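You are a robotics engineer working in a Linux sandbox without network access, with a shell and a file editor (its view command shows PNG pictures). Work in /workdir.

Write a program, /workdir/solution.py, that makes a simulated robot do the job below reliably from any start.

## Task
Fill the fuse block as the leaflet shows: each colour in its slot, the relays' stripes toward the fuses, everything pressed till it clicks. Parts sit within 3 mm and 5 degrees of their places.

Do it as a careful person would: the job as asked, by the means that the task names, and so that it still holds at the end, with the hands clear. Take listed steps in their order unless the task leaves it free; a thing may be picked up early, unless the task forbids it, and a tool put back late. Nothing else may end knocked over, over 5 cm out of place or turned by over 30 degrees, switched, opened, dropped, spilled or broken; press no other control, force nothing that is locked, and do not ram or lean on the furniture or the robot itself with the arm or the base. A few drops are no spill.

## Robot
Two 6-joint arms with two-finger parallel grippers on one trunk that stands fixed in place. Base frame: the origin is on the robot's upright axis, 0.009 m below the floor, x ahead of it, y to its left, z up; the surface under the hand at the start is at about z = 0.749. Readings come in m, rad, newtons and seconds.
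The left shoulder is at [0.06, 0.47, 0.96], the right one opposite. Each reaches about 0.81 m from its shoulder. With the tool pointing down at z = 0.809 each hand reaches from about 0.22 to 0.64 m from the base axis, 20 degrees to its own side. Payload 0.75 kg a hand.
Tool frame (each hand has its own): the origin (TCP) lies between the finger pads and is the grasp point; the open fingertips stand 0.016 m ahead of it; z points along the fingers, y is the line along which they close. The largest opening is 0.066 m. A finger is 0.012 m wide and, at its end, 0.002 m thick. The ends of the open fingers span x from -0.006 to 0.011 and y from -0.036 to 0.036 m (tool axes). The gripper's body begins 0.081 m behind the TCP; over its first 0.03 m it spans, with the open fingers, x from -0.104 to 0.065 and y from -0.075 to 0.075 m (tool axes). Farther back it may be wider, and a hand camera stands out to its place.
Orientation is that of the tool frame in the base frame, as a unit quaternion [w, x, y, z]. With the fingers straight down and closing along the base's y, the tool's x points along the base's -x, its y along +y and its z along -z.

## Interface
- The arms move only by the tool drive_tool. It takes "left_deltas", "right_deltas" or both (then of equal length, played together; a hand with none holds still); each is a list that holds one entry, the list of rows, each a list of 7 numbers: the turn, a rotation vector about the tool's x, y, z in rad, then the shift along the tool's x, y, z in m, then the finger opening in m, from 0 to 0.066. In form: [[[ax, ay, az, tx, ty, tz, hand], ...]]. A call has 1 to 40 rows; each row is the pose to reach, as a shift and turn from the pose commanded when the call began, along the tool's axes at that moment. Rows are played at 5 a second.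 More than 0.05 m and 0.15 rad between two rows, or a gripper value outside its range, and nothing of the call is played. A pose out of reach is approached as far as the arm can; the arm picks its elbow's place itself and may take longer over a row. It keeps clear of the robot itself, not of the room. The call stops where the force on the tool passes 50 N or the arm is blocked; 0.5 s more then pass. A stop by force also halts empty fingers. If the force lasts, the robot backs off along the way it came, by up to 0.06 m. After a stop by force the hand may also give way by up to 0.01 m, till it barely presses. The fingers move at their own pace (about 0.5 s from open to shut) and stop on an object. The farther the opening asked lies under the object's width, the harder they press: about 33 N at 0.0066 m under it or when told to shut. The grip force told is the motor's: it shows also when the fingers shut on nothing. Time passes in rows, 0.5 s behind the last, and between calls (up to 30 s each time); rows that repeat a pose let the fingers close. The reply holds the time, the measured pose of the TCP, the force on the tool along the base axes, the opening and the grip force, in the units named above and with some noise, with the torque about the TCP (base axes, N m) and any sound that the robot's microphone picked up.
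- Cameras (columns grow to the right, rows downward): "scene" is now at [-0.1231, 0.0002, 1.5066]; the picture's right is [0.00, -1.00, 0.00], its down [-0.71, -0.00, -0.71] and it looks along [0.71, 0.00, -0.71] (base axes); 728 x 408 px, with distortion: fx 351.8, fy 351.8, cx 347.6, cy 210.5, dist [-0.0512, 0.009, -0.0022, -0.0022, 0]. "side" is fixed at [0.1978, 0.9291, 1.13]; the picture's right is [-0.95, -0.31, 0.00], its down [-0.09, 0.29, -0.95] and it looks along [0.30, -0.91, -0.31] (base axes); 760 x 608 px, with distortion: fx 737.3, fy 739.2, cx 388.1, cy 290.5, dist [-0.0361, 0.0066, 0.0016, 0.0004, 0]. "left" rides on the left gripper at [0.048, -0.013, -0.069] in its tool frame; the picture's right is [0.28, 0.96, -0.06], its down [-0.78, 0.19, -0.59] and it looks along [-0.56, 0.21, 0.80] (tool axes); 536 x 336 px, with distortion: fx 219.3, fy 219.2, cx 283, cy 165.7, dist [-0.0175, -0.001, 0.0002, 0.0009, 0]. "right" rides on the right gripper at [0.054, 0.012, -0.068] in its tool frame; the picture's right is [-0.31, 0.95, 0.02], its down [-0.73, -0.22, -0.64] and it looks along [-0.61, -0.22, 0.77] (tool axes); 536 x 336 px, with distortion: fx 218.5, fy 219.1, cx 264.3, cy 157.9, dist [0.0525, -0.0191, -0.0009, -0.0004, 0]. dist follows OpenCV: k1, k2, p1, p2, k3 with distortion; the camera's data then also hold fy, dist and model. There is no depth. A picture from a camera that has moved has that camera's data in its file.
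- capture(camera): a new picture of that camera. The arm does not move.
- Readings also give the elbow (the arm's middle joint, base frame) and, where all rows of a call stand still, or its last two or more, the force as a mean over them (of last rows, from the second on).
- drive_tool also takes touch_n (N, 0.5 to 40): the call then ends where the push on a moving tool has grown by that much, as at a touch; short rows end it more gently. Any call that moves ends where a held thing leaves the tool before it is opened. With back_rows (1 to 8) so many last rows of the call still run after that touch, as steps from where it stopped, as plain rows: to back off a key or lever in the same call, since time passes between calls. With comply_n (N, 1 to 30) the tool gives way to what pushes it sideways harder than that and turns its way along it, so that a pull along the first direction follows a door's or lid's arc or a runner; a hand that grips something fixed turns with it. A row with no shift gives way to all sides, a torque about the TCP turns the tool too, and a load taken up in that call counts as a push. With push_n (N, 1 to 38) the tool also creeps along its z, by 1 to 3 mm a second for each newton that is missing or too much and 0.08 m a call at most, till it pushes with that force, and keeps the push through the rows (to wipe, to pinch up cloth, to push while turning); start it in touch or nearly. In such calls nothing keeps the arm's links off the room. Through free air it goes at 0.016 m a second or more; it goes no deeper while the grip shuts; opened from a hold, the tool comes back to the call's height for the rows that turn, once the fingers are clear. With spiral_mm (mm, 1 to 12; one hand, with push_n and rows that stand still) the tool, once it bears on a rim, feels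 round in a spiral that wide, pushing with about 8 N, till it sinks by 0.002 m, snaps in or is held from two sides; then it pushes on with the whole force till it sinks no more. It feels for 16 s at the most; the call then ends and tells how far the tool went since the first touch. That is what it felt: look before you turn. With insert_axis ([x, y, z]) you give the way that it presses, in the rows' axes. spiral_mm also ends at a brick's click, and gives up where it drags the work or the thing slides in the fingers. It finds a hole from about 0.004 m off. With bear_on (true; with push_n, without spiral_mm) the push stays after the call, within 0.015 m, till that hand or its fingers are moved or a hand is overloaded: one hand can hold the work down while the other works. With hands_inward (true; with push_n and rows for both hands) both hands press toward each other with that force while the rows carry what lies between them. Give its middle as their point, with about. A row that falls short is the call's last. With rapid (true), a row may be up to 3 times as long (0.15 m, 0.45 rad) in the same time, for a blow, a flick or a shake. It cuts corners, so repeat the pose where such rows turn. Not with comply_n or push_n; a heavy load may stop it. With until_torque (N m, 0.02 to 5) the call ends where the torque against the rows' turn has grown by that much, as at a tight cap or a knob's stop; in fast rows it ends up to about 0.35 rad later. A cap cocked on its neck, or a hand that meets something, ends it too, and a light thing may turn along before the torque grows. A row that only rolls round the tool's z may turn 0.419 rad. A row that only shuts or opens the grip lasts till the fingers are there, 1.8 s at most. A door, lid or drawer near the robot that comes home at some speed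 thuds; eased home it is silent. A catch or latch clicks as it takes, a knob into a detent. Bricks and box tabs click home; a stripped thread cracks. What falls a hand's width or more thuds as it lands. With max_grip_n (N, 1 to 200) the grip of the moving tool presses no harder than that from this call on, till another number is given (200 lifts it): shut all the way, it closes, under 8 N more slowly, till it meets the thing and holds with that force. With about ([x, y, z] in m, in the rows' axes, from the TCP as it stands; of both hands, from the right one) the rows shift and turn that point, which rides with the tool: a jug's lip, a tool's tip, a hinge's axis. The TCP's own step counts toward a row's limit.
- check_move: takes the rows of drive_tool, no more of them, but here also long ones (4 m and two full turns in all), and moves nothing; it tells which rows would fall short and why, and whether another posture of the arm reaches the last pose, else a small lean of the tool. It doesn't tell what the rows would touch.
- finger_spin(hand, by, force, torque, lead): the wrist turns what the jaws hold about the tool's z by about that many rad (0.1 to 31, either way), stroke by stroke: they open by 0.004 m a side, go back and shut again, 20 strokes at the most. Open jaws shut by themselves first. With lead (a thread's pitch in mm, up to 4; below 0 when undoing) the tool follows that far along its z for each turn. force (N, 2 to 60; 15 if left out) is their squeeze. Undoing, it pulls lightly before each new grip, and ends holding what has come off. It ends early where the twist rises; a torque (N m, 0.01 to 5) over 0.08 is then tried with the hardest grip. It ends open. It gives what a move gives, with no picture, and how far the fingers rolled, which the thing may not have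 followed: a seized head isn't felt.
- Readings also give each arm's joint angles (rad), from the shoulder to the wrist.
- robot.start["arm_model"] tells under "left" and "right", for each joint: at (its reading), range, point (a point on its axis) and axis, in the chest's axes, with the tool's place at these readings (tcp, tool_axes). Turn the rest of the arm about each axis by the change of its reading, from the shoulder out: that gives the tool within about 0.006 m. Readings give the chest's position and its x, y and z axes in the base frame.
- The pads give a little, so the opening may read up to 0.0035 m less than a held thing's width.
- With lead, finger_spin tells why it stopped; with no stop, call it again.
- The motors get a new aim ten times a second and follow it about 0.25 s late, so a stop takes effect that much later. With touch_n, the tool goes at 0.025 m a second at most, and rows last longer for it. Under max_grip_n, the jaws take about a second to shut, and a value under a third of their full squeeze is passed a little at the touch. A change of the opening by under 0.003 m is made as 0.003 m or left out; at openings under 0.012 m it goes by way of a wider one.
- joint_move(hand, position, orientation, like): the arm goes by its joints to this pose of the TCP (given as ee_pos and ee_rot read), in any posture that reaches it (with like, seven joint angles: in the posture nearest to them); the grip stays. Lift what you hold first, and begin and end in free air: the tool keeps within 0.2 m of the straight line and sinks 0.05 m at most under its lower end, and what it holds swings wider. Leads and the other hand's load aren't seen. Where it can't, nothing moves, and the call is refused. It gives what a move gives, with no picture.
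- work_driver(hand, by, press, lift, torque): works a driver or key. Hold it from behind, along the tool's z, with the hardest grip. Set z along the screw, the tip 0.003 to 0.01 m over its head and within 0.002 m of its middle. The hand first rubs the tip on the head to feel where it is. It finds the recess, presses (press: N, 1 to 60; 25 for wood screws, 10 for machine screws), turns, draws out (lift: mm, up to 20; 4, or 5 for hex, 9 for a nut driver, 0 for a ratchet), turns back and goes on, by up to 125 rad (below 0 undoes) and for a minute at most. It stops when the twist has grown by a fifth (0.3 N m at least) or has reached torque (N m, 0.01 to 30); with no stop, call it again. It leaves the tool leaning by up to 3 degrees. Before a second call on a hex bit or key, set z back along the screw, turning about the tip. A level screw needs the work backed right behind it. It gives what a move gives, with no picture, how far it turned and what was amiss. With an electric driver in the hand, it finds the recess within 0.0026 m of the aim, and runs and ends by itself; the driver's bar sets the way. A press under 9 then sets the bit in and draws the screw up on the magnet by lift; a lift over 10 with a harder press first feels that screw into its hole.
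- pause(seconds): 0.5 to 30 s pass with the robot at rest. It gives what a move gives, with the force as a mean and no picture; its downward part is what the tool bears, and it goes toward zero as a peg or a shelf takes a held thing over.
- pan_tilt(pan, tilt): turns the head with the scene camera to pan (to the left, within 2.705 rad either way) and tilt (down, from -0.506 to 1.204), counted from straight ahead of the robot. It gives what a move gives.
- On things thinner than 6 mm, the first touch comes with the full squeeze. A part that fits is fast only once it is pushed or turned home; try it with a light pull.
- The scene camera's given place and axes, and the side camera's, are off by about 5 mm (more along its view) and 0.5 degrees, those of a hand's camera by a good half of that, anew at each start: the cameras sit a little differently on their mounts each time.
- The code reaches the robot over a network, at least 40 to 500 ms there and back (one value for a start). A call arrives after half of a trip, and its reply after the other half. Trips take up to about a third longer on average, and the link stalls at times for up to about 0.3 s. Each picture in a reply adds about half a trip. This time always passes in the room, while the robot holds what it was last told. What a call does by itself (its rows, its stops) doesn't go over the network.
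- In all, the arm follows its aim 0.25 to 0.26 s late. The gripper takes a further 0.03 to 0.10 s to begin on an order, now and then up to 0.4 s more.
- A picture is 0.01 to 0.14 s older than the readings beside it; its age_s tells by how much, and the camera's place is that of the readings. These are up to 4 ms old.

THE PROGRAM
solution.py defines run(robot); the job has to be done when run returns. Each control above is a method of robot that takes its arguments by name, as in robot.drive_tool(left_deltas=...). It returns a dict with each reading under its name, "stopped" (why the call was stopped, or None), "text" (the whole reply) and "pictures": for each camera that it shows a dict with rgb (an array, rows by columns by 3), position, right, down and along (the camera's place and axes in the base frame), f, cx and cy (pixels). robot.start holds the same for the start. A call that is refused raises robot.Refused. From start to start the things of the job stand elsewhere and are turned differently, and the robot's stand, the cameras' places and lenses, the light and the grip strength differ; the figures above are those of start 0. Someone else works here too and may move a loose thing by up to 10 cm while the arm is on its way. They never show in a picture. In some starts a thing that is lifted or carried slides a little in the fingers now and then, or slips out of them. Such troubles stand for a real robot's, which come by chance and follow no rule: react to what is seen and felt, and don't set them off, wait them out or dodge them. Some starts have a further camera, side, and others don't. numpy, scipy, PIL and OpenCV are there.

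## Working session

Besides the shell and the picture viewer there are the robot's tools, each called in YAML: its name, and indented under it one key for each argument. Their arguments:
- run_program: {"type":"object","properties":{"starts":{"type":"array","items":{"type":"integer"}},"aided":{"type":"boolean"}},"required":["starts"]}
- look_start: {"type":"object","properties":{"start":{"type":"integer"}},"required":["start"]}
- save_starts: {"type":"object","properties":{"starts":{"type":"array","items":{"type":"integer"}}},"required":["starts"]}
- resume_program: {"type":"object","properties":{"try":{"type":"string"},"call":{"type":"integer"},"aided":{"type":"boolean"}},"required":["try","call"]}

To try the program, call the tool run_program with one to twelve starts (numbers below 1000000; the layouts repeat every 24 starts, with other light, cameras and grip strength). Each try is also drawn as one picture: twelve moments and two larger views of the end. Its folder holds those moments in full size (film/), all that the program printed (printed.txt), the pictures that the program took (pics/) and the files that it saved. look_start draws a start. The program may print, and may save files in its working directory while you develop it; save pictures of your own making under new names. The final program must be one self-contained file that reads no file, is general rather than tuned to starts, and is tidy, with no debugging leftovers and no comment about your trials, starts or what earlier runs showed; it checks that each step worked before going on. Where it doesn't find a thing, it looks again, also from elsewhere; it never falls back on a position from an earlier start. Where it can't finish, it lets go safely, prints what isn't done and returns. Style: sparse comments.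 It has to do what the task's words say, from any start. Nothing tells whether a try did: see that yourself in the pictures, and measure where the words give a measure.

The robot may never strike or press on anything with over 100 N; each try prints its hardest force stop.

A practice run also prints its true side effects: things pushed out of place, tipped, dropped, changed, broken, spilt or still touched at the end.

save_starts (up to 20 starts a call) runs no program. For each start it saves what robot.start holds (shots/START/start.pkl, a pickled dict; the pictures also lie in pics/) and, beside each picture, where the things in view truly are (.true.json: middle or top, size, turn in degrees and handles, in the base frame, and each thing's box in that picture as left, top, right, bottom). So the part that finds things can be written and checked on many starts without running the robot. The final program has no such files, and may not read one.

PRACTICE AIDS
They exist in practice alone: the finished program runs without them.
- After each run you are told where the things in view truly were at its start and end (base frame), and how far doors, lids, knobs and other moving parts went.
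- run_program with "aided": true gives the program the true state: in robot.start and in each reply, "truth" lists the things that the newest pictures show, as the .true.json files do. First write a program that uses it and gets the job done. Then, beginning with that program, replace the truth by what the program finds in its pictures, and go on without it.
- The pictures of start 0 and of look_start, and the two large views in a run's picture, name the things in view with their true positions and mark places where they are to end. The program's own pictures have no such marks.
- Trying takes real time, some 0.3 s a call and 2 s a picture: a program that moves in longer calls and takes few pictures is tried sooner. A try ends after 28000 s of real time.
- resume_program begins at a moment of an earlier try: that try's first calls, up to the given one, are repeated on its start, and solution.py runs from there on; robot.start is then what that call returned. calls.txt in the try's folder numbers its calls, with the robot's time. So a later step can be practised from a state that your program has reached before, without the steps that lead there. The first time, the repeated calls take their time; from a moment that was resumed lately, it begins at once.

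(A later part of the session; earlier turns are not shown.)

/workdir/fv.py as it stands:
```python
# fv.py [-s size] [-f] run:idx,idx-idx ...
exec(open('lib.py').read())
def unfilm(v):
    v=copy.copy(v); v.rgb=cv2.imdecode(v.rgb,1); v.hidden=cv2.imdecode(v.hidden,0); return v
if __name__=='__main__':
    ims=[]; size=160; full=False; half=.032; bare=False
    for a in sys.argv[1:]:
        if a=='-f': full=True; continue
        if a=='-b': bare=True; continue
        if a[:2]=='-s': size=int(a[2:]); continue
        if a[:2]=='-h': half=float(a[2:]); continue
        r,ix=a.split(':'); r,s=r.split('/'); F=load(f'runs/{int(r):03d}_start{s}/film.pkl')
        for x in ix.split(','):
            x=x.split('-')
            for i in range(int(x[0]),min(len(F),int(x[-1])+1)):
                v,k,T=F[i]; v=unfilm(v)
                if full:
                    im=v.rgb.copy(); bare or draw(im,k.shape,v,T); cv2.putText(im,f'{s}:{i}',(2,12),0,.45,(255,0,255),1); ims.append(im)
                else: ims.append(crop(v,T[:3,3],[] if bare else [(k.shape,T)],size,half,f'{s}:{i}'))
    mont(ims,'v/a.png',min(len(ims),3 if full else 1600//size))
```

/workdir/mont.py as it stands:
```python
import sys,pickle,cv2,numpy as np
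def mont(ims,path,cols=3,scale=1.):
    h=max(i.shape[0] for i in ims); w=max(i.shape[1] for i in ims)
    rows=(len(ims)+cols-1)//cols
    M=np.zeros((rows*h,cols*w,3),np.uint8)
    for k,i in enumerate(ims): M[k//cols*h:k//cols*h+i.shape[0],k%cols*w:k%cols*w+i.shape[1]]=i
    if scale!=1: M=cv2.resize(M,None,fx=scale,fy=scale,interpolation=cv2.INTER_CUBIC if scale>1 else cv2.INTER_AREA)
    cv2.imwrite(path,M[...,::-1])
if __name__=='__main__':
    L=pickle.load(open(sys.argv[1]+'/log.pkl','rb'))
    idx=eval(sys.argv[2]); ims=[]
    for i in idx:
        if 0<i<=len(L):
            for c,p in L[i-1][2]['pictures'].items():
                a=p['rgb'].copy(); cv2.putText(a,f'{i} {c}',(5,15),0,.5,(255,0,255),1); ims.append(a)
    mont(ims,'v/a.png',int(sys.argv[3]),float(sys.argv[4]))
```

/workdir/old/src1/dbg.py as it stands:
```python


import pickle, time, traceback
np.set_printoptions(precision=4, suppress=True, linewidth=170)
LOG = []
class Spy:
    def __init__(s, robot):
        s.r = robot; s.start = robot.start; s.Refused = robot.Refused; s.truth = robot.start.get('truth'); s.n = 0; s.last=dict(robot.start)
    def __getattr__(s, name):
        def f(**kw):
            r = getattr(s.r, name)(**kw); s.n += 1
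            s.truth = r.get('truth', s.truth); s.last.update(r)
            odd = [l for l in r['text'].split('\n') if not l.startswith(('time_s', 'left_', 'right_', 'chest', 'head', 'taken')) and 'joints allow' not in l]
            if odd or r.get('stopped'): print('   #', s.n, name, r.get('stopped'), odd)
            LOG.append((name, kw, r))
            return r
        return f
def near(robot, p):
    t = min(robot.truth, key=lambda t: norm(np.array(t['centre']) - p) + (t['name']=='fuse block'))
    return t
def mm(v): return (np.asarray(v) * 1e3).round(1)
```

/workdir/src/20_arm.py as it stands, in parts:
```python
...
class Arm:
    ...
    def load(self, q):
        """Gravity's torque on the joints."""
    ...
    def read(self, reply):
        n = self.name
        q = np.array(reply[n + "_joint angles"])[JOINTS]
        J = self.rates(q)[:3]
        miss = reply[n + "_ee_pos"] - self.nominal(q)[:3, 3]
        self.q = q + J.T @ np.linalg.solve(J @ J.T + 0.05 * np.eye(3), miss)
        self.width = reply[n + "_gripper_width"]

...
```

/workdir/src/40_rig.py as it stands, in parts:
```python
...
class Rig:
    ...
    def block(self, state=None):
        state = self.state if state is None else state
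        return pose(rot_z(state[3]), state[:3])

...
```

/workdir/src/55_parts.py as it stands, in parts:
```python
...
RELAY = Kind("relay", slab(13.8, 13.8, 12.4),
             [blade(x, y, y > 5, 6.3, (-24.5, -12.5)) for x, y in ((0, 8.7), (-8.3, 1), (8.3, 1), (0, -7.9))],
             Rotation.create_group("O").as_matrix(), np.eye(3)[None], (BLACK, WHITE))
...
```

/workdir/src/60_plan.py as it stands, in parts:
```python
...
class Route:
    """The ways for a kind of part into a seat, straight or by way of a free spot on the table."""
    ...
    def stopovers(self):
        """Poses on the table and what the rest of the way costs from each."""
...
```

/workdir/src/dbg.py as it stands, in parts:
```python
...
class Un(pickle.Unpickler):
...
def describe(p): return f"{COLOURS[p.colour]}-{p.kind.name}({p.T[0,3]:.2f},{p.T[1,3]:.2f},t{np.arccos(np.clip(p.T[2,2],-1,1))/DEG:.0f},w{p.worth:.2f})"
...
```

```bash
cd /workdir; ls runs/020_start3 runs/020_start7; cat runs/020_start6/notes.txt; cat > sm.py <<'EOF'
import sys,glob,re
# one line for each step
def steps(d):
    try: t=open(d+'/notes.txt').read()
    except: return []
    return re.split(r'(?m)^(?=\d+ [\d.]+ ====)',t)[1:]
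def line(b):
    o=[]; L=b.strip().split('\n'); h=L[0].split(); o.append(f'{h[0]} s{h[4]} {h[6][:3]}-{h[5]}'); press=None
    for l in L[1:]:
        w=l.split()[2:]; r=' '.join(w)
        if not w: continue
        if w[0]!='press' and w[0]!='#' and press: o.append(press); press=None
        if w[0]=='inspect':
            f=re.findall(r' f(\d+)',r); o.append(f"I{w[1][0]}{w[2]}:{w[5][w[5].find('('):] if w[3].split('(')[0]==w[5].split('(')[0] else w[3]+'>'+w[5]}f{f[0] if f else ''}")
        elif w[0]=='plan' and min(float(x) for x in w[1:-2])>60: o.append('inf')
        elif w[0]=='take': o.append(f'T{w[1]}/{w[3]}/{w[4]}'+(f'/L{w[6]}' if w[6]!='0' else '')+('y' if w[-2]=='8.9' else 'z' if float(w[-2])>33 else ''))
        elif w[0]=='hover' and float(w[1])<.55: o.append('hov'+w[1])
        elif w[0]=='held' and float(w[1])<.5: o.append('held'+w[1]+w[-1])
        elif w[0]=='height': o.append('h%.0f'%float(w[1]))
        elif w[0]=='press': press=f'P{w[1]}@{w[2]}'
        elif w[0]=='block' and w[1]=='0': o.append('b0')
        elif w[0]=='SEATED': o.append('OK')
        elif w[0] in('down','stock','stripes'): o.append(w[0])
        elif w[0].isupper() or w[0]=='tight': o.append(r[:60])
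        elif w[0]=='#' and 'snap' not in r: o.append(r[:130])
    return ' '.join(o)
if __name__=='__main__':
  for a in sys.argv[1:]:
    r,_,ss=a.partition('/')
    for d in [f'runs/{int(r):03d}_start{s}' for s in ss.split(',')] if ss else sorted(glob.glob(f'runs/{int(r):03d}_*')):
        S=steps(d); print('##',d,S and S[-1].split('\n')[0])
        for b in S: print(line(b))
EOF
python3 sm.py 20/2,0,1
```

```text
runs/020_start3:
notes.txt
pics
printed.txt
solution.py

runs/020_start7:
notes.txt
pics
printed.txt
solution.py
7 10.6 leaflet 0.821819150420585
9 18.2 calibrate left 0 425.1
11 24.2 calibrate left 0 425.1
## runs/020_start2 771 1258.5 ==== seat 17 cap red cpu 243 wall 2823
80 s5 whi-can Ir3:(0.25,-0.40,t90,w0.88)f0 T0.4/45/47 h-4 P43@7.1 FAILED f7 h-4 P43@7.3 FAILED f9 h-4 P43@6.7 FAILED f11 TROUBLE the part would not go in down
137 s5 whi-can Ir3:(0.27,0.02,t90,w0.83)f12 T0.4/43/47 h-7 P20@-0.7 OK
164 s0 bla-relay Ir3:(0.35,-0.29,t72,w0.91)f19 T0.6/28/44 b0 h-6 P27@-2.3 OK
193 s1 whi-relay Ir3:(0.36,-0.22,t90,w0.88)f26 T0.4/52/38 h-4 P27@0.4 OK
221 s2 bla-relay Ir3:(0.46,-0.32,t0,w0.96)f33 T0.5/20/20 h-6 P20@-0.9 OK
249 s3 bla-relay Ir3:(0.37,-0.49,t90,w0.90)f40 T0.4/52/38 h-4 P33@-1.1 OK
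276 s4 whi-relay Ir3:(0.45,-0.38,t0,w0.96)f47 T0.5/10/10 h-4 P20@-0.3 OK
301 s6 blu-fuse Il3:(0.51,0.12,t0,w0.88)f54 T1.2/41/41y h-5 P27@-1.9 OK
329 s7 gre-fuse Il3:(0.59,0.26,t102,w0.87)f61 T1.7/48/54 h-4 P33@-2.8 OK
360 s8 ora-fuse Il3:(0.56,0.11,t0,w0.91)f68 T2.1/47/47 h-7 P27@-4.7 OK
386 s9 yel-fuse Ir3:(0.30,-0.06,t90,w0.91)f75 T6.8/0/90 down
406 s9 yel-fuse Ir3:(0.27,0.02,t90,w0.89)f80 T1.5/52/38 h-4 P33@-1.5 OK
434 s10 red-fuse Il3:(0.43,0.12,t99,w0.82)f87 T6.8/9/90 down
456 s10 red-fuse Ir3:(0.27,-0.00,t90,w0.89)f92 T1.8/52/38 h-6 P33@-3.8 OK
487 s11 gre-fuse Il3:(0.72,0.25,t90,w0.84)f99 T35.2/44/90z down
509 s11 gre-fuse Il3:(0.27,0.00,t90,w0.86)f104 T7.0/0/90 down
529 s11 gre-fuse Ir3:(0.36,0.00,t90,w0.89)f109 T1.9/52/38 b0 b0 b0 b0 h-5 P33@-1.9 OK
569 s12 yel-fuse Il3:(0.52,0.17,t0,w0.94)f118 T0.7/28/28y b0 h-5 P33@-1.6 OK
599 s13 red-fuse Il3:(0.56,0.16,t0,w0.86)f125 T0.9/34/34y h-4 P33@-1.8 OK
628 s14 yel-fuse Il3:(0.62,0.32,t90,w0.88)f132 T2.2/30/60 h-4 P33@-1.2 OK
657 s15 blu-fuse Il3:(0.42,0.29,t90,w0.85)f139 T7.1/10/80 down
675 s15 blu-fuse Ir3:(0.27,-0.00,t90,w0.93)f144 T1.9/52/38 b0 h-6 P33@-3.9 OK
704 s16 ora-fuse Il3:(0.50,0.34,t90,w0.88)f151 T6.8/0/90 down
725 s16 ora-fuse Ir3:(0.27,-0.00,t90,w0.91)f156 T1.8/52/38 b0 b0 b0 b0 h-6 P33@-2.8 OK
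771 s17 red-cap Ir3:(0.24,-0.20,t0,w0.85)f165 T0.7/44/44 h-3 h-3 h-9 P20@-1.6 OK
## runs/020_start0 1068 1795.6 ==== seat 12 fuse yellow cpu 400 wall 3697
81 s5 whi-can Ir3:(0.66,-0.32,t90,w0.88)f0 T5.1/18/100 down
102 s5 whi-can Ir3:(0.27,0.00,t90,w0.87)f5 T0.6/42/50 h-5 P38@-8.9 OK
133 s3 bla-relay Il3:(0.48,0.32,t0,w0.98)f12 T0.7/44/44 h-6 P33@-2.5 OK
163 s4 whi-relay Il3:(0.47,0.37,t1,w0.83)f19 T1.5/45/44 b0 h-2 h-3 h-3 h-3 P27@1.3 OK
191 s2 bla-relay Ir3:(0.46,-0.38,t90,w0.91)f26 T6.3/46/44 down
211 s2 bla-relay Il3:black-relay(0.27,0.00,t0,w0.91)>Nonef31 stock Ir3:(0.38,-0.26,t90,w0.94)f34 T7.1/40/50 down
239 s2 bla-relay Il3:(0.28,0.08,t0,w0.94)f39 T1.0/20/20 h-4 P27@-0.9 OK
267 s1 whi-relay Ir3:(0.53,-0.14,t90,w0.90)f46 T6.9/40/50 down
287 s1 whi-relay Il3:(0.27,0.00,t0,w1.01)f51 T0.6/10/10 h-2 h-3 P33@-0.3 OK
319 s0 bla-relay stock
364 s0 bla-relay Ir3:(0.32,0.02,t180,w0.83)f58 T32.2/45/135 down
382 s0 bla-relay Ir3:(0.27,-0.05,t90,w0.92)f63 T4.8/30/120 down
400 s0 bla-relay Il3:(0.31,0.02,t90,w0.87)f68 T0.6/52/38 h-8 P43@2.9 FAILED f75 h-8 P33@-7.1 OK
445 s9 yel-fuse Ir3:(0.52,-0.29,t0,w0.93)f77 T0.9/34/34y h-4 P33@-1.0 OK
473 s10 red-fuse Ir3:(0.49,-0.28,t1,w0.80)f84 T0.9/20/20y h-6 P33@-2.8 OK
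502 s8 ora-fuse Ir3:(0.52,-0.24,t0,w0.91)f91 T2.7/44/44y h-4 P33@-1.3 OK
531 s11 gre-fuse Il3:(0.35,0.41,t90,w0.89)f98 T6.8/0/90 down
552 s11 gre-fuse Ir3:(0.27,0.00,t90,w0.89)f103 T1.8/49/41 h-3 P27@0.5 OK
582 s7 gre-fuse Il3:(0.55,0.22,t90,w0.92)f110 T3.2/30/60 down
603 s7 gre-fuse Il3:(0.27,0.00,t90,w0.86)f115 T2.1/30/60 h-4 P27@-1.3 OK
632 s6 blu-fuse Il3:(0.52,0.46,t90,w0.87)f122 T1.8/49/41 h-5 P27@-4.4 OK
660 s15 blu-fuse Ir5:(0.50,-0.23,t54,w0.54)f129 T0.7/6/60 h-3 P27@-0.3 OK
694 s16 ora-fuse stock
740 s16 ora-fuse stock
785 s16 ora-fuse Il3:(0.69,0.35,t90,w0.82)f138 T9.9/20/90z down
805 s16 ora-fuse Ir3:(0.27,-0.00,t90,w0.89)f143 T1.9/46/44 h-5 P27@-3.3 OK
834 s14 yel-fuse Il3:(0.41,0.21,t91,w0.85)f150 T9.3/8/90z down
854 s14 yel-fuse Ir3:(0.27,-0.00,t90,w0.85)f155 T2.0/36/54 h-3 P27@-0.9 OK
885 s13 red-fuse Il3:(0.39,0.05,t90,w0.85)f162 T4.4/40/50 h-6 P27@-2.6 OK
913 s12 yel-fuse stock
958 s12 yel-fuse stock
1003 s12 yel-fuse Il5:(0.43,-0.00,t119,w0.38)f169 stock Il5:(0.42,-0.03,t68,w0.46)f174 stock stock
1068 s12 yel-fuse
## runs/020_start1 1028 1943.3 ==== seat 13 fuse red cpu 556 wall 3792
78 s5 whi-can Ir3:(0.39,-0.26,t90,w0.88)f0 T0.4/40/50 h-5 P20@-1.3 OK
102 s3 bla-relay Ir3:(0.51,-0.19,t1,w0.96)f7 T0.6/28/28 h-5 P20@0.5 OK
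129 s2 bla-relay Ir3:(0.56,-0.39,t90,w0.91)f14 T7.0/20/70 down
149 s2 bla-relay Ir3:(0.27,0.00,t90,w0.89)f19 T3.9/52/38 h-6 P43@-3.7 FAILED f26 b0 h-13 P20@-3.5 OK
190 s1 whi-relay Ir3:(0.51,-0.24,t10,w0.80)f28 T1.9/42/41 h-0 h-6 P27@-1.9 OK
217 s4 whi-relay Ir3:(0.62,-0.22,t91,w0.82)f35 T34.4/26/110 TROUBLE the grip missed
233 s4 whi-relay Ir3:(0.63,-0.22,t90,w0.82)f39 inf stock
285 s4 whi-relay inf Ir3:(0.63,-0.22,t90,w0.86)f42 inf stock
337 s4 whi-relay inf Ir3:(0.63,-0.22,t90,w0.88)f45 inf stock
389 s4 whi-relay inf Ir3:(0.63,-0.22,t90,w0.86)f48 inf stock
441 s4 whi-relay inf Ir3:(0.63,-0.22,t90,w0.85)f51 inf stock
493 s0 bla-relay Ir3:(0.51,-0.40,t90,w0.93)f54 T31.3/10/100 down
514 s0 bla-relay Ir3:(0.27,0.00,t90,w0.87)f59 T31.5/10/100 down
535 s0 bla-relay Ir3:(0.27,-0.08,t90,w0.88)f64 T31.4/10/100 down
553 s0 bla-relay Ir3:(0.27,0.00,t90,w0.91)f69 T31.7/20/110 held0.42f73 down
574 s0 bla-relay Ir3:(0.27,-0.08,t90,w0.89)f74 T31.6/20/110 down
593 s0 bla-relay Ir3:(0.27,0.01,t90,w0.87)f79 T31.3/10/100 down
613 s9 yel-fuse Il3:(0.53,0.34,t0,w0.87)f84 T0.6/28/28y h-4 P27@-1.5 OK
639 s8 ora-fuse Il3:orange-fuse(0.55,0.24,t0,w0.87)>red-fuse(0.55,0.24,t0,w0.88)f91 Il3:(0.68,0.42,t90,w0.76)f94 T2.8/30/60 h-4 P27@-1.1 OK
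673 s10 red-fuse Il3:(0.56,0.29,t0,w0.87)f101 T1.0/38/38y h-5 P27@-3.5 OK
702 s7 gre-fuse Il3:(0.41,0.30,t90,w0.87)f108 T3.2/30/60 h-3 P27@-2.4 OK
730 s6 blu-fuse Il3:(0.51,0.24,t0,w0.89)f115 T0.7/10/10y h-6 P20@-3.3 OK
756 s11 gre-fuse Il3:(0.73,0.36,t90,w0.89)f122 T9.9/44/90z down
777 s11 gre-fuse Ir3:(0.27,0.01,t90,w0.89)f127 T3.2/36/54 h-5 P27@-3.3 OK
807 s15 blu-fuse Il3:(0.58,0.48,t90,w0.85)f134 T1.5/30/60 h-5 P27@-2.8 OK
837 s16 ora-fuse Il3:(0.60,0.42,t90,w0.85)f141
843 s16 ora-fuse stock
888 s16 ora-fuse Il3:orange-fuse(0.56,0.24,t0,w0.87)>red-fuse(0.55,0.24,t0,w0.94)f144 Il3:(0.60,0.42,t90,w0.86)f147
900 s16 ora-fuse stock
945 s16 ora-fuse Il3:orange-fuse(0.55,0.24,t0,w0.78)>red-fuse(0.55,0.24,t13,w0.71)f150 Il3:(0.60,0.42,t90,w0.85)f153
957 s16 ora-fuse stock
1002 s14 yel-fuse Il3:(0.52,0.46,t90,w0.87)f156 T1.3/30/60 h-4 P27@-1.3 OK
1028 s13 red-fuse
```

```bash
cd /workdir && python3 sm.py 20/3,7,4,5 | cut -c1-230; tail -n 3 runs/020_start{3,7}/notes.txt | cut -c1-200;  cat runs/020_start{3,7}/printed.txt; ls -la --time-style=full-iso runs/020_start{3,7}/notes.txt
```

```text
## runs/020_start3 547 966.9 ==== seat 10 fuse red cpu 169 wall 1751
78 s5 whi-can Ir3:(0.37,-0.31,t90,w0.94)f0 T1.3/42/50 h-6 P33@-10.5 OK
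106 s2 bla-relay Ir3:(0.38,-0.38,t90,w0.94)f7 T3.5/46/44 h-3 P20@0.2 OK
132 s1 whi-relay Il3:(0.49,0.26,t1,w0.85)f14 T0.6/28/28 stripes stripes h11 h11 h11 h11 FAILED f21 stripes h13 h13 h13 h13 FAILED f23 stripes h13 h14 h14 h12 FAILED f25 TROUBLE the part would not go in down
186 s1 whi-relay Il5:white-relay(0.36,0.03,t0,w0.85)>white-can(0.35,0.02,t90,w0.35)f26 stock Ir3:(0.35,0.01,t91,w0.90)f31 T5.7/31/60 down
219 s1 whi-relay Il3:(0.27,-0.10,t90,w0.94)f36 T0.7/30/60 h-2 h-6 P20@-0.9 OK
246 s0 bla-relay Il3:(0.52,0.32,t0,w0.86)f43 T0.5/28/28 h-4 P43@2.5 FAILED f50 stripes h-5 P43@-6.8 FAILED f52 stripes h-9 P43@-7.0 FAILED f54 TROUBLE the part would not go in down
309 s0 bla-relay Il3:(0.36,0.03,t0,w1.04)f55 T0.4/28/28 h-6 P20@-3.5 OK
336 s3 bla-relay Il3:(0.44,0.31,t90,w0.83)f62 T4.6/45/135 down
355 s3 bla-relay Ir3:(0.36,0.03,t90,w0.95)f67 T0.4/46/44 h-4 P27@-1.8 OK
383 s4 whi-relay Ir3:(0.66,-0.27,t90,w0.91)f74 T13.3/30/60 down
404 s4 whi-relay Ir3:(0.36,0.03,t90,w0.88)f79 T1.6/49/41 h-4 P20@-0.0 OK
430 s8 ora-fuse Ir3:(0.52,-0.36,t0,w0.92)f86 T0.7/28/28y h-5 P27@-1.7 OK
459 s7 gre-fuse Il3:(0.50,0.42,t90,w0.88)f93 T1.8/30/60 h-5 P33@-2.2 OK
489 s6 blu-fuse Il3:(0.34,0.11,t90,w0.89)f100 T1.9/30/60 h-4 P20@-2.0 OK
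517 s9 yel-fuse Ir3:(0.48,-0.30,t0,w0.94)f107 T0.6/10/10y h-5 P27@-2.5 OK
547 s10 red-fuse Ir3:(0.52,-0.30,t0,w0.92)f114
## runs/020_start7 516 979.3 ==== seat 1 relay white cpu 491 wall 1758
76 s5 whi-can Ir3:(0.64,-0.26,t90,w0.90)f0 T1.2/51/47 h-5 P43@-12.4 FAILED f7 # drive_tool ['stopped in row 4 (right hand): the held thing left the tool; the commanded pose is now the measured one'] TROUBLE the part slipped out LO
118 s5 whi-can stock
162 s5 whi-can Il5:(0.50,0.45,t90,w0.42)f8 stock stock
215 s5 whi-can inf Il5:(0.80,0.33,t90,w0.37)f13 stock stock
270 s5 whi-can inf Il5:(0.79,0.33,t90,w0.43)f18 stock stock
325 s5 whi-can Il5:white-can(0.50,0.45,t90,w0.54)>white-relay(0.50,0.45,t18,w0.43)f23 stock Il3:(0.38,0.40,t90,w0.91)f28 Ir3:(0.64,-0.19,t90,w0.93)f31 Il5:white-relay(0.51,0.33,t0,w0.56)>white-can(0.51,0.33,t90,w0.41)f34 stock
359 s4 whi-relay Il3:(0.38,0.40,t90,w0.92)f39 T6.8/40/50 down
381 s4 whi-relay Il3:(0.27,-0.00,t0,w1.01)f44 T1.0/20/20 h-3 P33@0.3 OK
412 s3 bla-relay Il3:(0.44,0.44,t1,w0.98)f51 T0.5/20/20 h-4 P33@-0.9 OK
442 s2 bla-relay Il3:(0.40,0.37,t90,w0.93)f58 T6.0/52/38 down
464 s2 bla-relay Il3:(0.27,0.00,t0,w0.99)f63 T0.4/10/10 h-5 P33@-2.5 OK
494 s1 whi-relay Ir3:(0.64,-0.19,t90,w0.91)f70 T36.5/13/90/L13 down
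516 s1 whi-relay
## runs/020_start4 1277 2476.7 ==== seat 15 fuse blue cpu 379 wall 6190
76 s5 whi-can Ir3:(0.44,-0.42,t90,w0.88)f0 T0.5/36/54 h-6 P12@-0.5 OK
99 s1 whi-relay Ir3:(0.59,-0.33,t90,w0.90)f7 T7.2/20/70 down
118 s1 whi-relay Ir3:(0.27,-0.01,t90,w0.89)f12 T2.2/40/50 h-3 h-5 P20@1.0 OK
144 s2 bla-relay Ir3:(0.46,-0.24,t0,w0.97)f19 T0.8/34/34 h-5 P20@0.2 OK
168 s0 bla-relay Ir3:(0.59,-0.39,t90,w0.91)f26 T7.1/52/38 down
186 s0 bla-relay Il3:(0.27,-0.01,t0,w1.06)f31 T2.1/20/20 h-4 P20@-3.2 OK
215 s3 bla-relay Ir3:(0.49,-0.46,t90,w0.94)f38 T0.5/46/44 h-6 P20@-2.7 OK
241 s4 whi-relay Ir5:(0.52,-0.24,t25,w0.43)f45 stock
251 s4 whi-relay stock
295 s4 whi-relay Ir5:(0.45,-0.23,t0,w0.35)f50 stock
305 s4 whi-relay stock
351 s4 whi-relay Ir3:(0.47,-0.32,t0,w0.99)f55 T0.5/20/20 h-6 P20@-0.1 OK
377 s8 ora-fuse Il3:(0.57,0.17,t0,w0.95)f62 T1.2/34/34 h-4 P27@-2.2 OK
407 s7 gre-fuse Il3:(0.39,-0.01,t90,w0.94)f69 T1.8/49/41 h-5 P20@-1.9 OK
434 s6 blu-fuse Il3:(0.52,0.18,t0,w0.90)f76 T1.0/47/47y h-6 P20@-4.4 OK
461 s9 yel-fuse Il3:(0.54,0.23,t1,w0.91)f83 T1.5/49/50 h-6 P20@-3.2 OK
488 s10 red-fuse Il3:(0.58,0.22,t1,w0.89)f90 T2.6/53/54 h-5 # drive_tool ['left hand out of reach, approached as far as the arm can: row 1 (row 1: joint 2 at its end (1 is at the shoulder);  # drive_tool ['left hand out of reach, 
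545 s10 red-fuse Ir5:(0.27,-0.01,t90,w0.37)f102 stock Ir3:(0.28,-0.01,t90,w0.89)f107 T1.8/30/60 h-4 P20@-1.3 OK
582 s11 gre-fuse Il3:(0.70,0.40,t90,w0.88)f114 T13.7/10/90z down
605 s11 gre-fuse Ir3:(0.27,-0.02,t90,w0.88)f119 T3.4/30/60 b0 b0 h-4 P20@-1.1 OK
636 s14 yel-fuse Il4:yellow-fuse(0.39,0.25,t90,w0.86)>Nonef127 stock Il3:(0.51,0.44,t90,w0.90)f131 T1.3/49/41 hov0.52 h7 h4 h5 h6 FAILED f138 h5 h2 h5 h4 FAILED f140 h2 h2 h2 h2 FAILED f142 TROUBLE the part would not go in down
700 s14 yel-fuse Il3:(0.27,-0.01,t90,w0.90)f143 T2.3/30/60 h7 h4 h5 h6 FAILED f150 h2 h2 h2 h2 FAILED f152 h2 h-1 h-1 h-1 FAILED f154 TROUBLE the part would not go in down
755 s14 yel-fuse Il3:(0.27,-0.01,t90,w0.88)f155 T2.6/30/60 h6 h5 h5 h5 FAILED f162 h5 h2 h2 h2 FAILED f164 h-0 h-1 h-1 h-2 FAILED f166 TROUBLE the part would not go in down
810 s14 yel-fuse Il3:(0.27,-0.01,t90,w0.89)f167 T2.6/30/60 h6 h4 h5 h5 FAILED f174 h3 h1 h2 h2 FAILED f176 h1 h-1 h-0 h0 FAILED f178 TROUBLE the part would not go in down
865 s14 yel-fuse Il3:(0.27,-0.01,t90,w0.87)f179 T2.8/30/60 h6 h6 h4 h4 FAILED f186 h3 h2 h0 h2 FAILED f188 h1 h-1 h-0 h-0 FAILED f190 TROUBLE the part would not go in down
920 s14 yel-fuse Il3:(0.27,-0.01,t90,w0.88)f191 T2.3/30/60 h6 h5 h4 h5 FAILED f198 h3 h1 h2 h2 FAILED f200 h-1 h-1 h-1 h-1 FAILED f202 TROUBLE the part would not go in down
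975 s13 red-fuse Il3:(0.46,0.36,t90,w0.87)f203 T1.7/30/60 down
996 s13 red-fuse Il3:(0.36,-0.00,t90,w0.89)f208 T1.5/49/41 h6 h6 h6 h6 FAILED f215 h5 h5 h5 h5 FAILED f217 h5 h2 h3 h3 FAILED f219 TROUBLE the part would not go in down
1051 s13 red-fuse Il3:red-fuse(0.36,0.00,t90,w0.89)>Nonef220 stock Il3:(0.36,-0.01,t90,w0.90)f223 T1.5/49/41 h6 h3 h4 h4 FAILED f230 h1 h1 h2 h2 FAILED f232 h3 h-0 h0 h1 FAILED f234 TROUBLE the part would not go in down
1112 s13 red-fuse Il3:(0.36,-0.01,t90,w0.91)f235 T1.7/30/60 h4 h4 h4 h4 FAILED f242 h3 h2 h1 h1 FAILED f244 h-1 h-2 h-2 h-1 FAILED f246 TROUBLE the part would not go in down
1167 s13 red-fuse Il3:(0.36,-0.00,t90,w0.92)f247 T1.5/49/41 h4 h4 h4 h4 FAILED f254 h4 h3 h3 h4 FAILED f256 h4 h2 h3 h3 FAILED f258 TROUBLE the part would not go in down
1222 s13 red-fuse Il3:(0.36,0.00,t90,w0.91)f259 T1.6/49/41 h3 h5 h4 h4 FAILED f266 h3 h2 h4 h3 FAILED f268 h2 h-0 h0 h0 FAILED f270 TROUBLE the part would not go in down
1277 s15 blu-fuse
## runs/020_start5 1491 3002.2 ==== seat 14 fuse yellow cpu 524 wall 5796
78 s5 whi-can stock
123 s5 whi-can Ir3:(0.59,-0.40,t90,w0.92)f0 T0.5/45/47 h-9 P33@-2.0 OK
152 s3 bla-relay Ir3:(0.52,-0.27,t0,w0.86)f7 T2.4/38/38 h-3 # drive_tool ['right hand out of reach, approached as far as the arm can: row 1 (row 1: joint 2 at its end (1 is at the shoulder); P33@-0.7 OK
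180 s4 whi-relay Ir3:(0.53,-0.21,t0,w0.78)f14 T1.2/50/50 h2 h-1 h-1 h-0 FAILED f21 h1 h-2 h-0 h-2 FAILED f23 h3 h-1 h0 h-1 FAILED f25 TROUBLE the part would not go in down
235 s4 whi-relay Ir3:(0.39,0.00,t90,w0.93)f26 T1.2/40/50 h0 h-1 h0 h-1 FAILED f33 h3 h-2 h0 h0 FAILED f35 h1 h-2 h-1 h0 FAILED f37 TROUBLE the part would not go in down
290 s4 whi-relay Ir3:(0.27,-0.07,t90,w0.85)f38 T1.2/40/50 h2 h-2 h-0 h-1 FAILED f45 h0 h-1 h-1 h0 FAILED f47 h1 h-2 h-1 h-2 FAILED f49 TROUBLE the part would not go in down
344 s4 whi-relay Ir3:(0.39,0.00,t90,w0.93)f50 T1.2/40/50 h3 h-0 h-0 h1 FAILED f57 h2 h0 h-1 h-0 FAILED f59 h2 h-2 h-3 h-2 FAILED f61 TROUBLE the part would not go in down
398 s4 whi-relay Ir3:(0.27,-0.07,t90,w0.93)f62 T1.2/40/50 h3 h-0 h0 h2 FAILED f69 h3 h-2 h1 h0 FAILED f71 h1 h-1 h-1 h-0 FAILED f73 TROUBLE the part would not go in down
452 s4 whi-relay Ir3:(0.39,-0.00,t90,w0.91)f74 T1.2/40/50 h3 h-1 h0 h2 FAILED f81 h2 h1 h-0 h0 FAILED f83 h0 h-1 h-0 h2 FAILED f85 TROUBLE the part would not go in down
507 s2 bla-relay Ir3:(0.46,-0.33,t90,w0.93)f86 T5.3/56/34 down
529 s2 bla-relay Il3:black-relay(0.39,0.00,t0,w0.93)>Nonef91 stock Il3:(0.38,0.04,t90,w0.96)f94 T5.9/49/41 hov0.47 down
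555 s2 bla-relay Il3:(0.27,0.08,t0,w0.95)f99 T0.8/34/34 h-1 h-3 h-3 P27@-0.1 OK
583 s1 whi-relay Ir3:(0.27,-0.07,t90,w0.87)f106 T4.9/10/80 down
606 s1 whi-relay Il3:(0.39,0.00,t90,w0.93)f111 T0.5/52/38 stripes h-3 P33@-2.3 OK
635 s0 bla-relay Ir3:black-relay(0.67,-0.31,t90,w0.84)>Nonef118 stock Ir5:(0.58,-0.33,t29,w0.46)f121 stock stock
698 s0 bla-relay inf Ir3:(0.74,-0.25,t90,w0.86)f126 inf stock
750 s0 bla-relay inf Ir3:(0.74,-0.25,t90,w0.89)f129 inf stock
802 s0 bla-relay inf Ir3:(0.74,-0.25,t90,w0.88)f132 inf stock
854 s0 bla-relay inf Ir3:(0.74,-0.25,t90,w0.86)f135 inf stock
906 s0 bla-relay inf Ir3:(0.74,-0.25,t90,w0.87)f138 inf stock
958 s9 yel-fuse Il3:(0.31,0.01,t90,w0.89)f141 T2.6/30/60 h-4 P20@-2.2 OK
984 s10 red-fuse Il3:(0.51,0.28,t0,w0.88)f148 T2.0/44/44y h-9 P20@-2.9 OK
1009 s8 ora-fuse Il3:(0.52,0.23,t0,w0.88)f155 T0.7/28/28y h-4 P20@-1.2 OK
1035 s11 gre-fuse Il3:(0.51,0.38,t90,w0.81)f162 T7.8/17/90 down
1054 s11 gre-fuse Ir3:(0.27,-0.00,t90,w0.93)f167 T1.9/52/38 h1 h-2 h-1 h0 FAILED f174 h0 h-3 h-3 P43@-7.3 FAILED f176 h1 h-3 h-4 P43@-7.8 FAILED f178 TROUBLE the part would not go in down
1121 s11 gre-fuse Ir5:(0.37,0.00,t90,w0.38)f179 stock Ir3:(0.36,-0.01,t90,w0.89)f184 T1.8/52/38 h2 h-2 h-2 h-0 FAILED f191 h-1 h-4 P43@-6.3 FAILED f193 h-0 h-4 P43@-6.8 FAILED f195 TROUBLE the part would not go in down
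1196 s11 gre-fuse Ir5:(0.27,-0.00,t90,w0.37)f196 stock Ir3:(0.27,-0.01,t90,w0.94)f201 T2.9/52/38 h2 h-1 h-0 h0 FAILED f208 h0 h-3 P43@-8.0 FAILED f210 h-0 h-3 P43@-8.1 FAILED f212 TROUBLE the part would not go in down
1271 s11 gre-fuse Ir5:(0.36,-0.00,t90,w0.38)f213 stock Ir3:(0.36,-0.01,t90,w0.92)f218 T1.8/52/38 h2 h-1 h-0 h0 FAILED f225 h1 h-3 h-2 h-1 FAILED f227 h-1 h-3 P43@-5.6 FAILED f229 TROUBLE the part would not go in down
1340 s11 gre-fuse Ir5:(0.27,0.00,t90,w0.37)f230 stock Ir3:(0.27,-0.01,t90,w0.92)f235 T2.3/52/38 h2 h1 h-0 h2 FAILED f242 h4 h-3 h-1 h-0 FAILED f244 h-0 h-2 h-2 h-2 FAILED f246 TROUBLE the part would not go in down
1405 s7 gre-fuse Il3:(0.67,0.32,t90,w0.92)f247 T1.7/49/41 h-7 P20@-3.9 OK
1431 s6 blu-fuse Il3:(0.48,0.22,t0,w0.90)f254 T0.6/10/10y h-3 h-5 P27@-2.8 OK
1462 s15 blu-fuse Il3:(0.47,0.40,t90,w0.89)f261 T1.4/43/47 h-4 P20@-5.1 OK
1491 s14 yel-fuse
==> runs/020_start3/notes.txt <==
547 966.9 ==== seat 10 fuse red cpu 169 wall 1751
547 966.9  plan 0.6 7.9 right red-fuse(0.52,-0.30,t0,w0.87)
553 977.2  inspect right 3 red-fuse(0.52,-0.30,t0,w0.87) -> red-fuse(0.52,-0.30,t0,w0.92) [-0.9  0.1 -0.9] 0.22 f114 f115 f116

==> runs/020_start7/notes.txt <==
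514 976.0   down [0.4 0.  0.4]
516 979.3 ==== seat 1 relay white cpu 491 wall 1758
516 979.3  plan 31.4 left white-relay(0.27,0.00,t90,w0.91)
-rw-r--r-- 1 agent agent 20864 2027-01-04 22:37:05.288691718 +0000 runs/020_start3/notes.txt
-rw-r--r-- 1 agent agent 14110 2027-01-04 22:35:39.256151680 +0000 runs/020_start7/notes.txt
```

```bash
cd /workdir && dmesg 2>/dev/null | tail -3; grep -h 'out of reach' runs/020_start4/notes.txt | head -2 | cut -c1-600; awk '$1>=837 && $1<=843' runs/020_start1/notes.txt | cut -c1-200; for s in 0 1 4 5; do grep -m1 stock runs/020_start$s/notes.txt | sed 's/-fuse//g; s/-relay//g'; done; awk '$1>=94 && $1<=106' runs/020_start2/notes.txt | cut -c1-100
cat >> lib.py <<'EOF'
def check(r,s,n): return Un(io.BytesIO(load(f'/workdir/runs/{r:03d}_start{s}/check.pkl')[n])).load()
EOF
cat > t13.py <<'EOF'
exec(open('lib.py').read())
j=check(20,1,514); r=Route(j.rig,RELAY,0); print([f.min() for f in r.finish.values()], r.stopovers[1].min(), [describe(p) for p in j.rig.parts], j.rig.leaflet, j.rig.block())
EOF
python3 t13.py; python3 fv.py -s200 -h.06 20/0:29-33,58 20/5:89-93,118 20/2:3-11 20/1:35-38,141-143
```

```text
512 834.8    # drive_tool ['left hand out of reach, approached as far as the arm can: row 1 (row 1: joint 2 at its end (1 is at the shoulder); short by 0.009 m and 0.017 rad)']
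515 837.5    # drive_tool ['left hand out of reach, approached as far as the arm can: row 1 (row 1: joint 2 at its end (1 is at the shoulder); short by 0.009 m and 0.017 rad)']
837 1554.4 ==== seat 16 fuse orange cpu 450 wall 3209
843 1566.3  inspect left 3 red-fuse(0.60,0.42,t90,w0.87) -> red-fuse(0.60,0.42,t90,w0.85) [-0.5  0.4  0.7] 0.32 f141 f142 f143
843 1566.3 ==== seat 16 fuse orange cpu 451 wall 3225
81 134.6 stock black(0.48,0.32,t0,w0.96) white(0.53,-0.14,t90,w0.95) white-can(0.66,-0.32,t90,w0.91) black(0.38,-0.26,t90,w0.90) orange(0.69,0.35,t90,w0.90) green(0.55,0.22,t90,w0.90) yellow(0.41,0.21,t90,w0.90) green(0.35,0.41,t90,w0.88) yellow(0.52,-0.29,t0,w0.87) red-cap(0.36,-0.10,t0,w0.87) orange(0.52,-0.24,t0,w0.86) black(0.46,-0.38,t90,w0.85) red(0.49,-0.28,t0,w0.85) blue(0.52,0.46,t90,w0.85) red(0.39,0.05,t90,w0.82) blue(0.49,-0.23,t0,w0.78) white(0.47,0.37,t0,w0.70)
78 136.6 stock black(0.51,-0.19,t0,w0.97) green(0.41,0.30,t90,w0.94) blue(0.58,0.48,t90,w0.94) red(0.60,0.42,t90,w0.92) white(0.51,-0.24,t0,w0.91) orange(0.55,0.24,t0,w0.90) yellow(0.53,0.34,t0,w0.90) yellow(0.48,0.40,t90,w0.87) white-can(0.39,-0.26,t90,w0.86) red-cap(0.69,-0.25,t0,w0.85) white(0.62,-0.22,t96,w0.85) red(0.56,0.29,t0,w0.85) yellow(0.52,0.46,t90,w0.84) orange(0.67,0.42,t90,w0.84) blue(0.51,0.24,t1,w0.84) black(0.57,-0.39,t90,w0.84) green(0.73,0.36,t90,w0.83) black(0.51,-0.39,t90,w0.80)
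76 111.4 stock black(0.46,-0.24,t0,w0.96) white-can(0.44,-0.42,t90,w0.96) yellow(0.54,0.23,t0,w0.95) red(0.45,0.36,t90,w0.94) blue(0.31,0.06,t90,w0.94) yellow(0.51,0.44,t90,w0.91) red-cap(0.34,-0.19,t0,w0.90) orange(0.57,0.17,t0,w0.89) black(0.49,-0.46,t90,w0.88) green(0.70,0.40,t90,w0.88) blue(0.52,0.18,t0,w0.87) black(0.59,-0.39,t90,w0.86) yellow(0.38,0.25,t90,w0.86) green(0.40,-0.01,t90,w0.85) white(0.59,-0.33,t90,w0.84) red(0.58,0.22,t0,w0.83) orange(0.63,0.11,t90,w0.75) black(0.52,-0.24,t138,w0.56)
78 128.4 stock white(0.40,-0.28,t90,w0.97) black(0.67,-0.31,t90,w0.95) yellow(0.31,0.01,t90,w0.94) blue(0.47,0.40,t90,w0.93) orange(0.34,0.36,t90,w0.91) red-cap(0.46,-0.43,t0,w0.91) orange(0.52,0.23,t0,w0.89) red(0.51,0.28,t0,w0.89) green(0.67,0.32,t90,w0.88) yellow(0.49,0.30,t52,w0.87) red(0.61,0.22,t87,w0.87) green(0.51,0.38,t91,w0.86) black(0.53,-0.27,t0,w0.85) blue(0.48,0.22,t1,w0.85) black(0.46,-0.33,t90,w0.84) white(0.53,-0.21,t0,w0.76) orange(0.63,0.43,t90,w0.56)
95 183.2   held 0.83 [ 0.2  0.2 -0.3] [-0.1 -0.2 -0.1] f5
95 183.2   block 19 1.9 [-0.  -0.1 -0.1  1.5]
97 185.6   held 0.76 [-0.2 -0.1  0.3] [-0.  -0.1 -0. ] f6
97 185.6   block 20 1.0 [-0.1 -0.1  0.  -0.7]
98 187.1     settle [ 0.1  0.6 -0.3]
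99 189.5   height -4.5 [-0.6 -0.3] False
100 190.6   press 12 7.3 [1.3, -2.1, 14.1] False
101 191.6   press 20 7.3 [0.1, -1.2, 20.1] False
102 192.7   press 27 7.2 [-1.0, -0.2, 27.7] False
103 193.7   press 33 7.1 [-0.3, -0.4, 34.9] False
104 194.8   press 38 7.1 [-4.4, -2.1, 39.5] False
105 195.8   press 43 7.1 [-2.2, -0.3, 43.1] False
[np.float64(0.40568689795566637), np.float64(inf)] 4.671788044780402 ['yellow-fuse(0.53,0.33,t0,w0.90)', 'green-fuse(0.41,0.30,t90,w0.89)', 'red-fuse(0.56,0.29,t0,w0.88)', 'blue-fuse(0.58,0.48,t90,w0.88)', 'red-cap(0.69,-0.25,t0,w0.88)', 'orange-fuse(0.55,0.24,t0,w0.87)', 'red-fuse(0.60,0.42,t90,w0.87)', 'green-fuse(0.73,0.35,t90,w0.86)', 'orange-fuse(0.67,0.42,t90,w0.83)', 'yellow-fuse(0.52,0.46,t90,w0.83)', 'white-relay(0.63,-0.22,t90,w0.82)', 'blue-fuse(0.51,0.24,t0,w0.81)', 'yellow-fuse(0.48,0.40,t90,w0.80)', 'black-relay(0.27,0.00,t90,w0.93)'] [[-0.0412  0.5175 -0.8547  0.7189]
 [-0.9991 -0.0298  0.0301 -0.0134]
 [-0.0099  0.8552  0.5183  0.8646]
 [ 0.      0.      0.      1.    ]] [[-0.3313  0.9435  0.      0.463 ]
 [-0.9435 -0.3313  0.      0.0216]
 [ 0.      0.      1.      0.7826]
 [ 0.      0.      0.      1.    ]]
```

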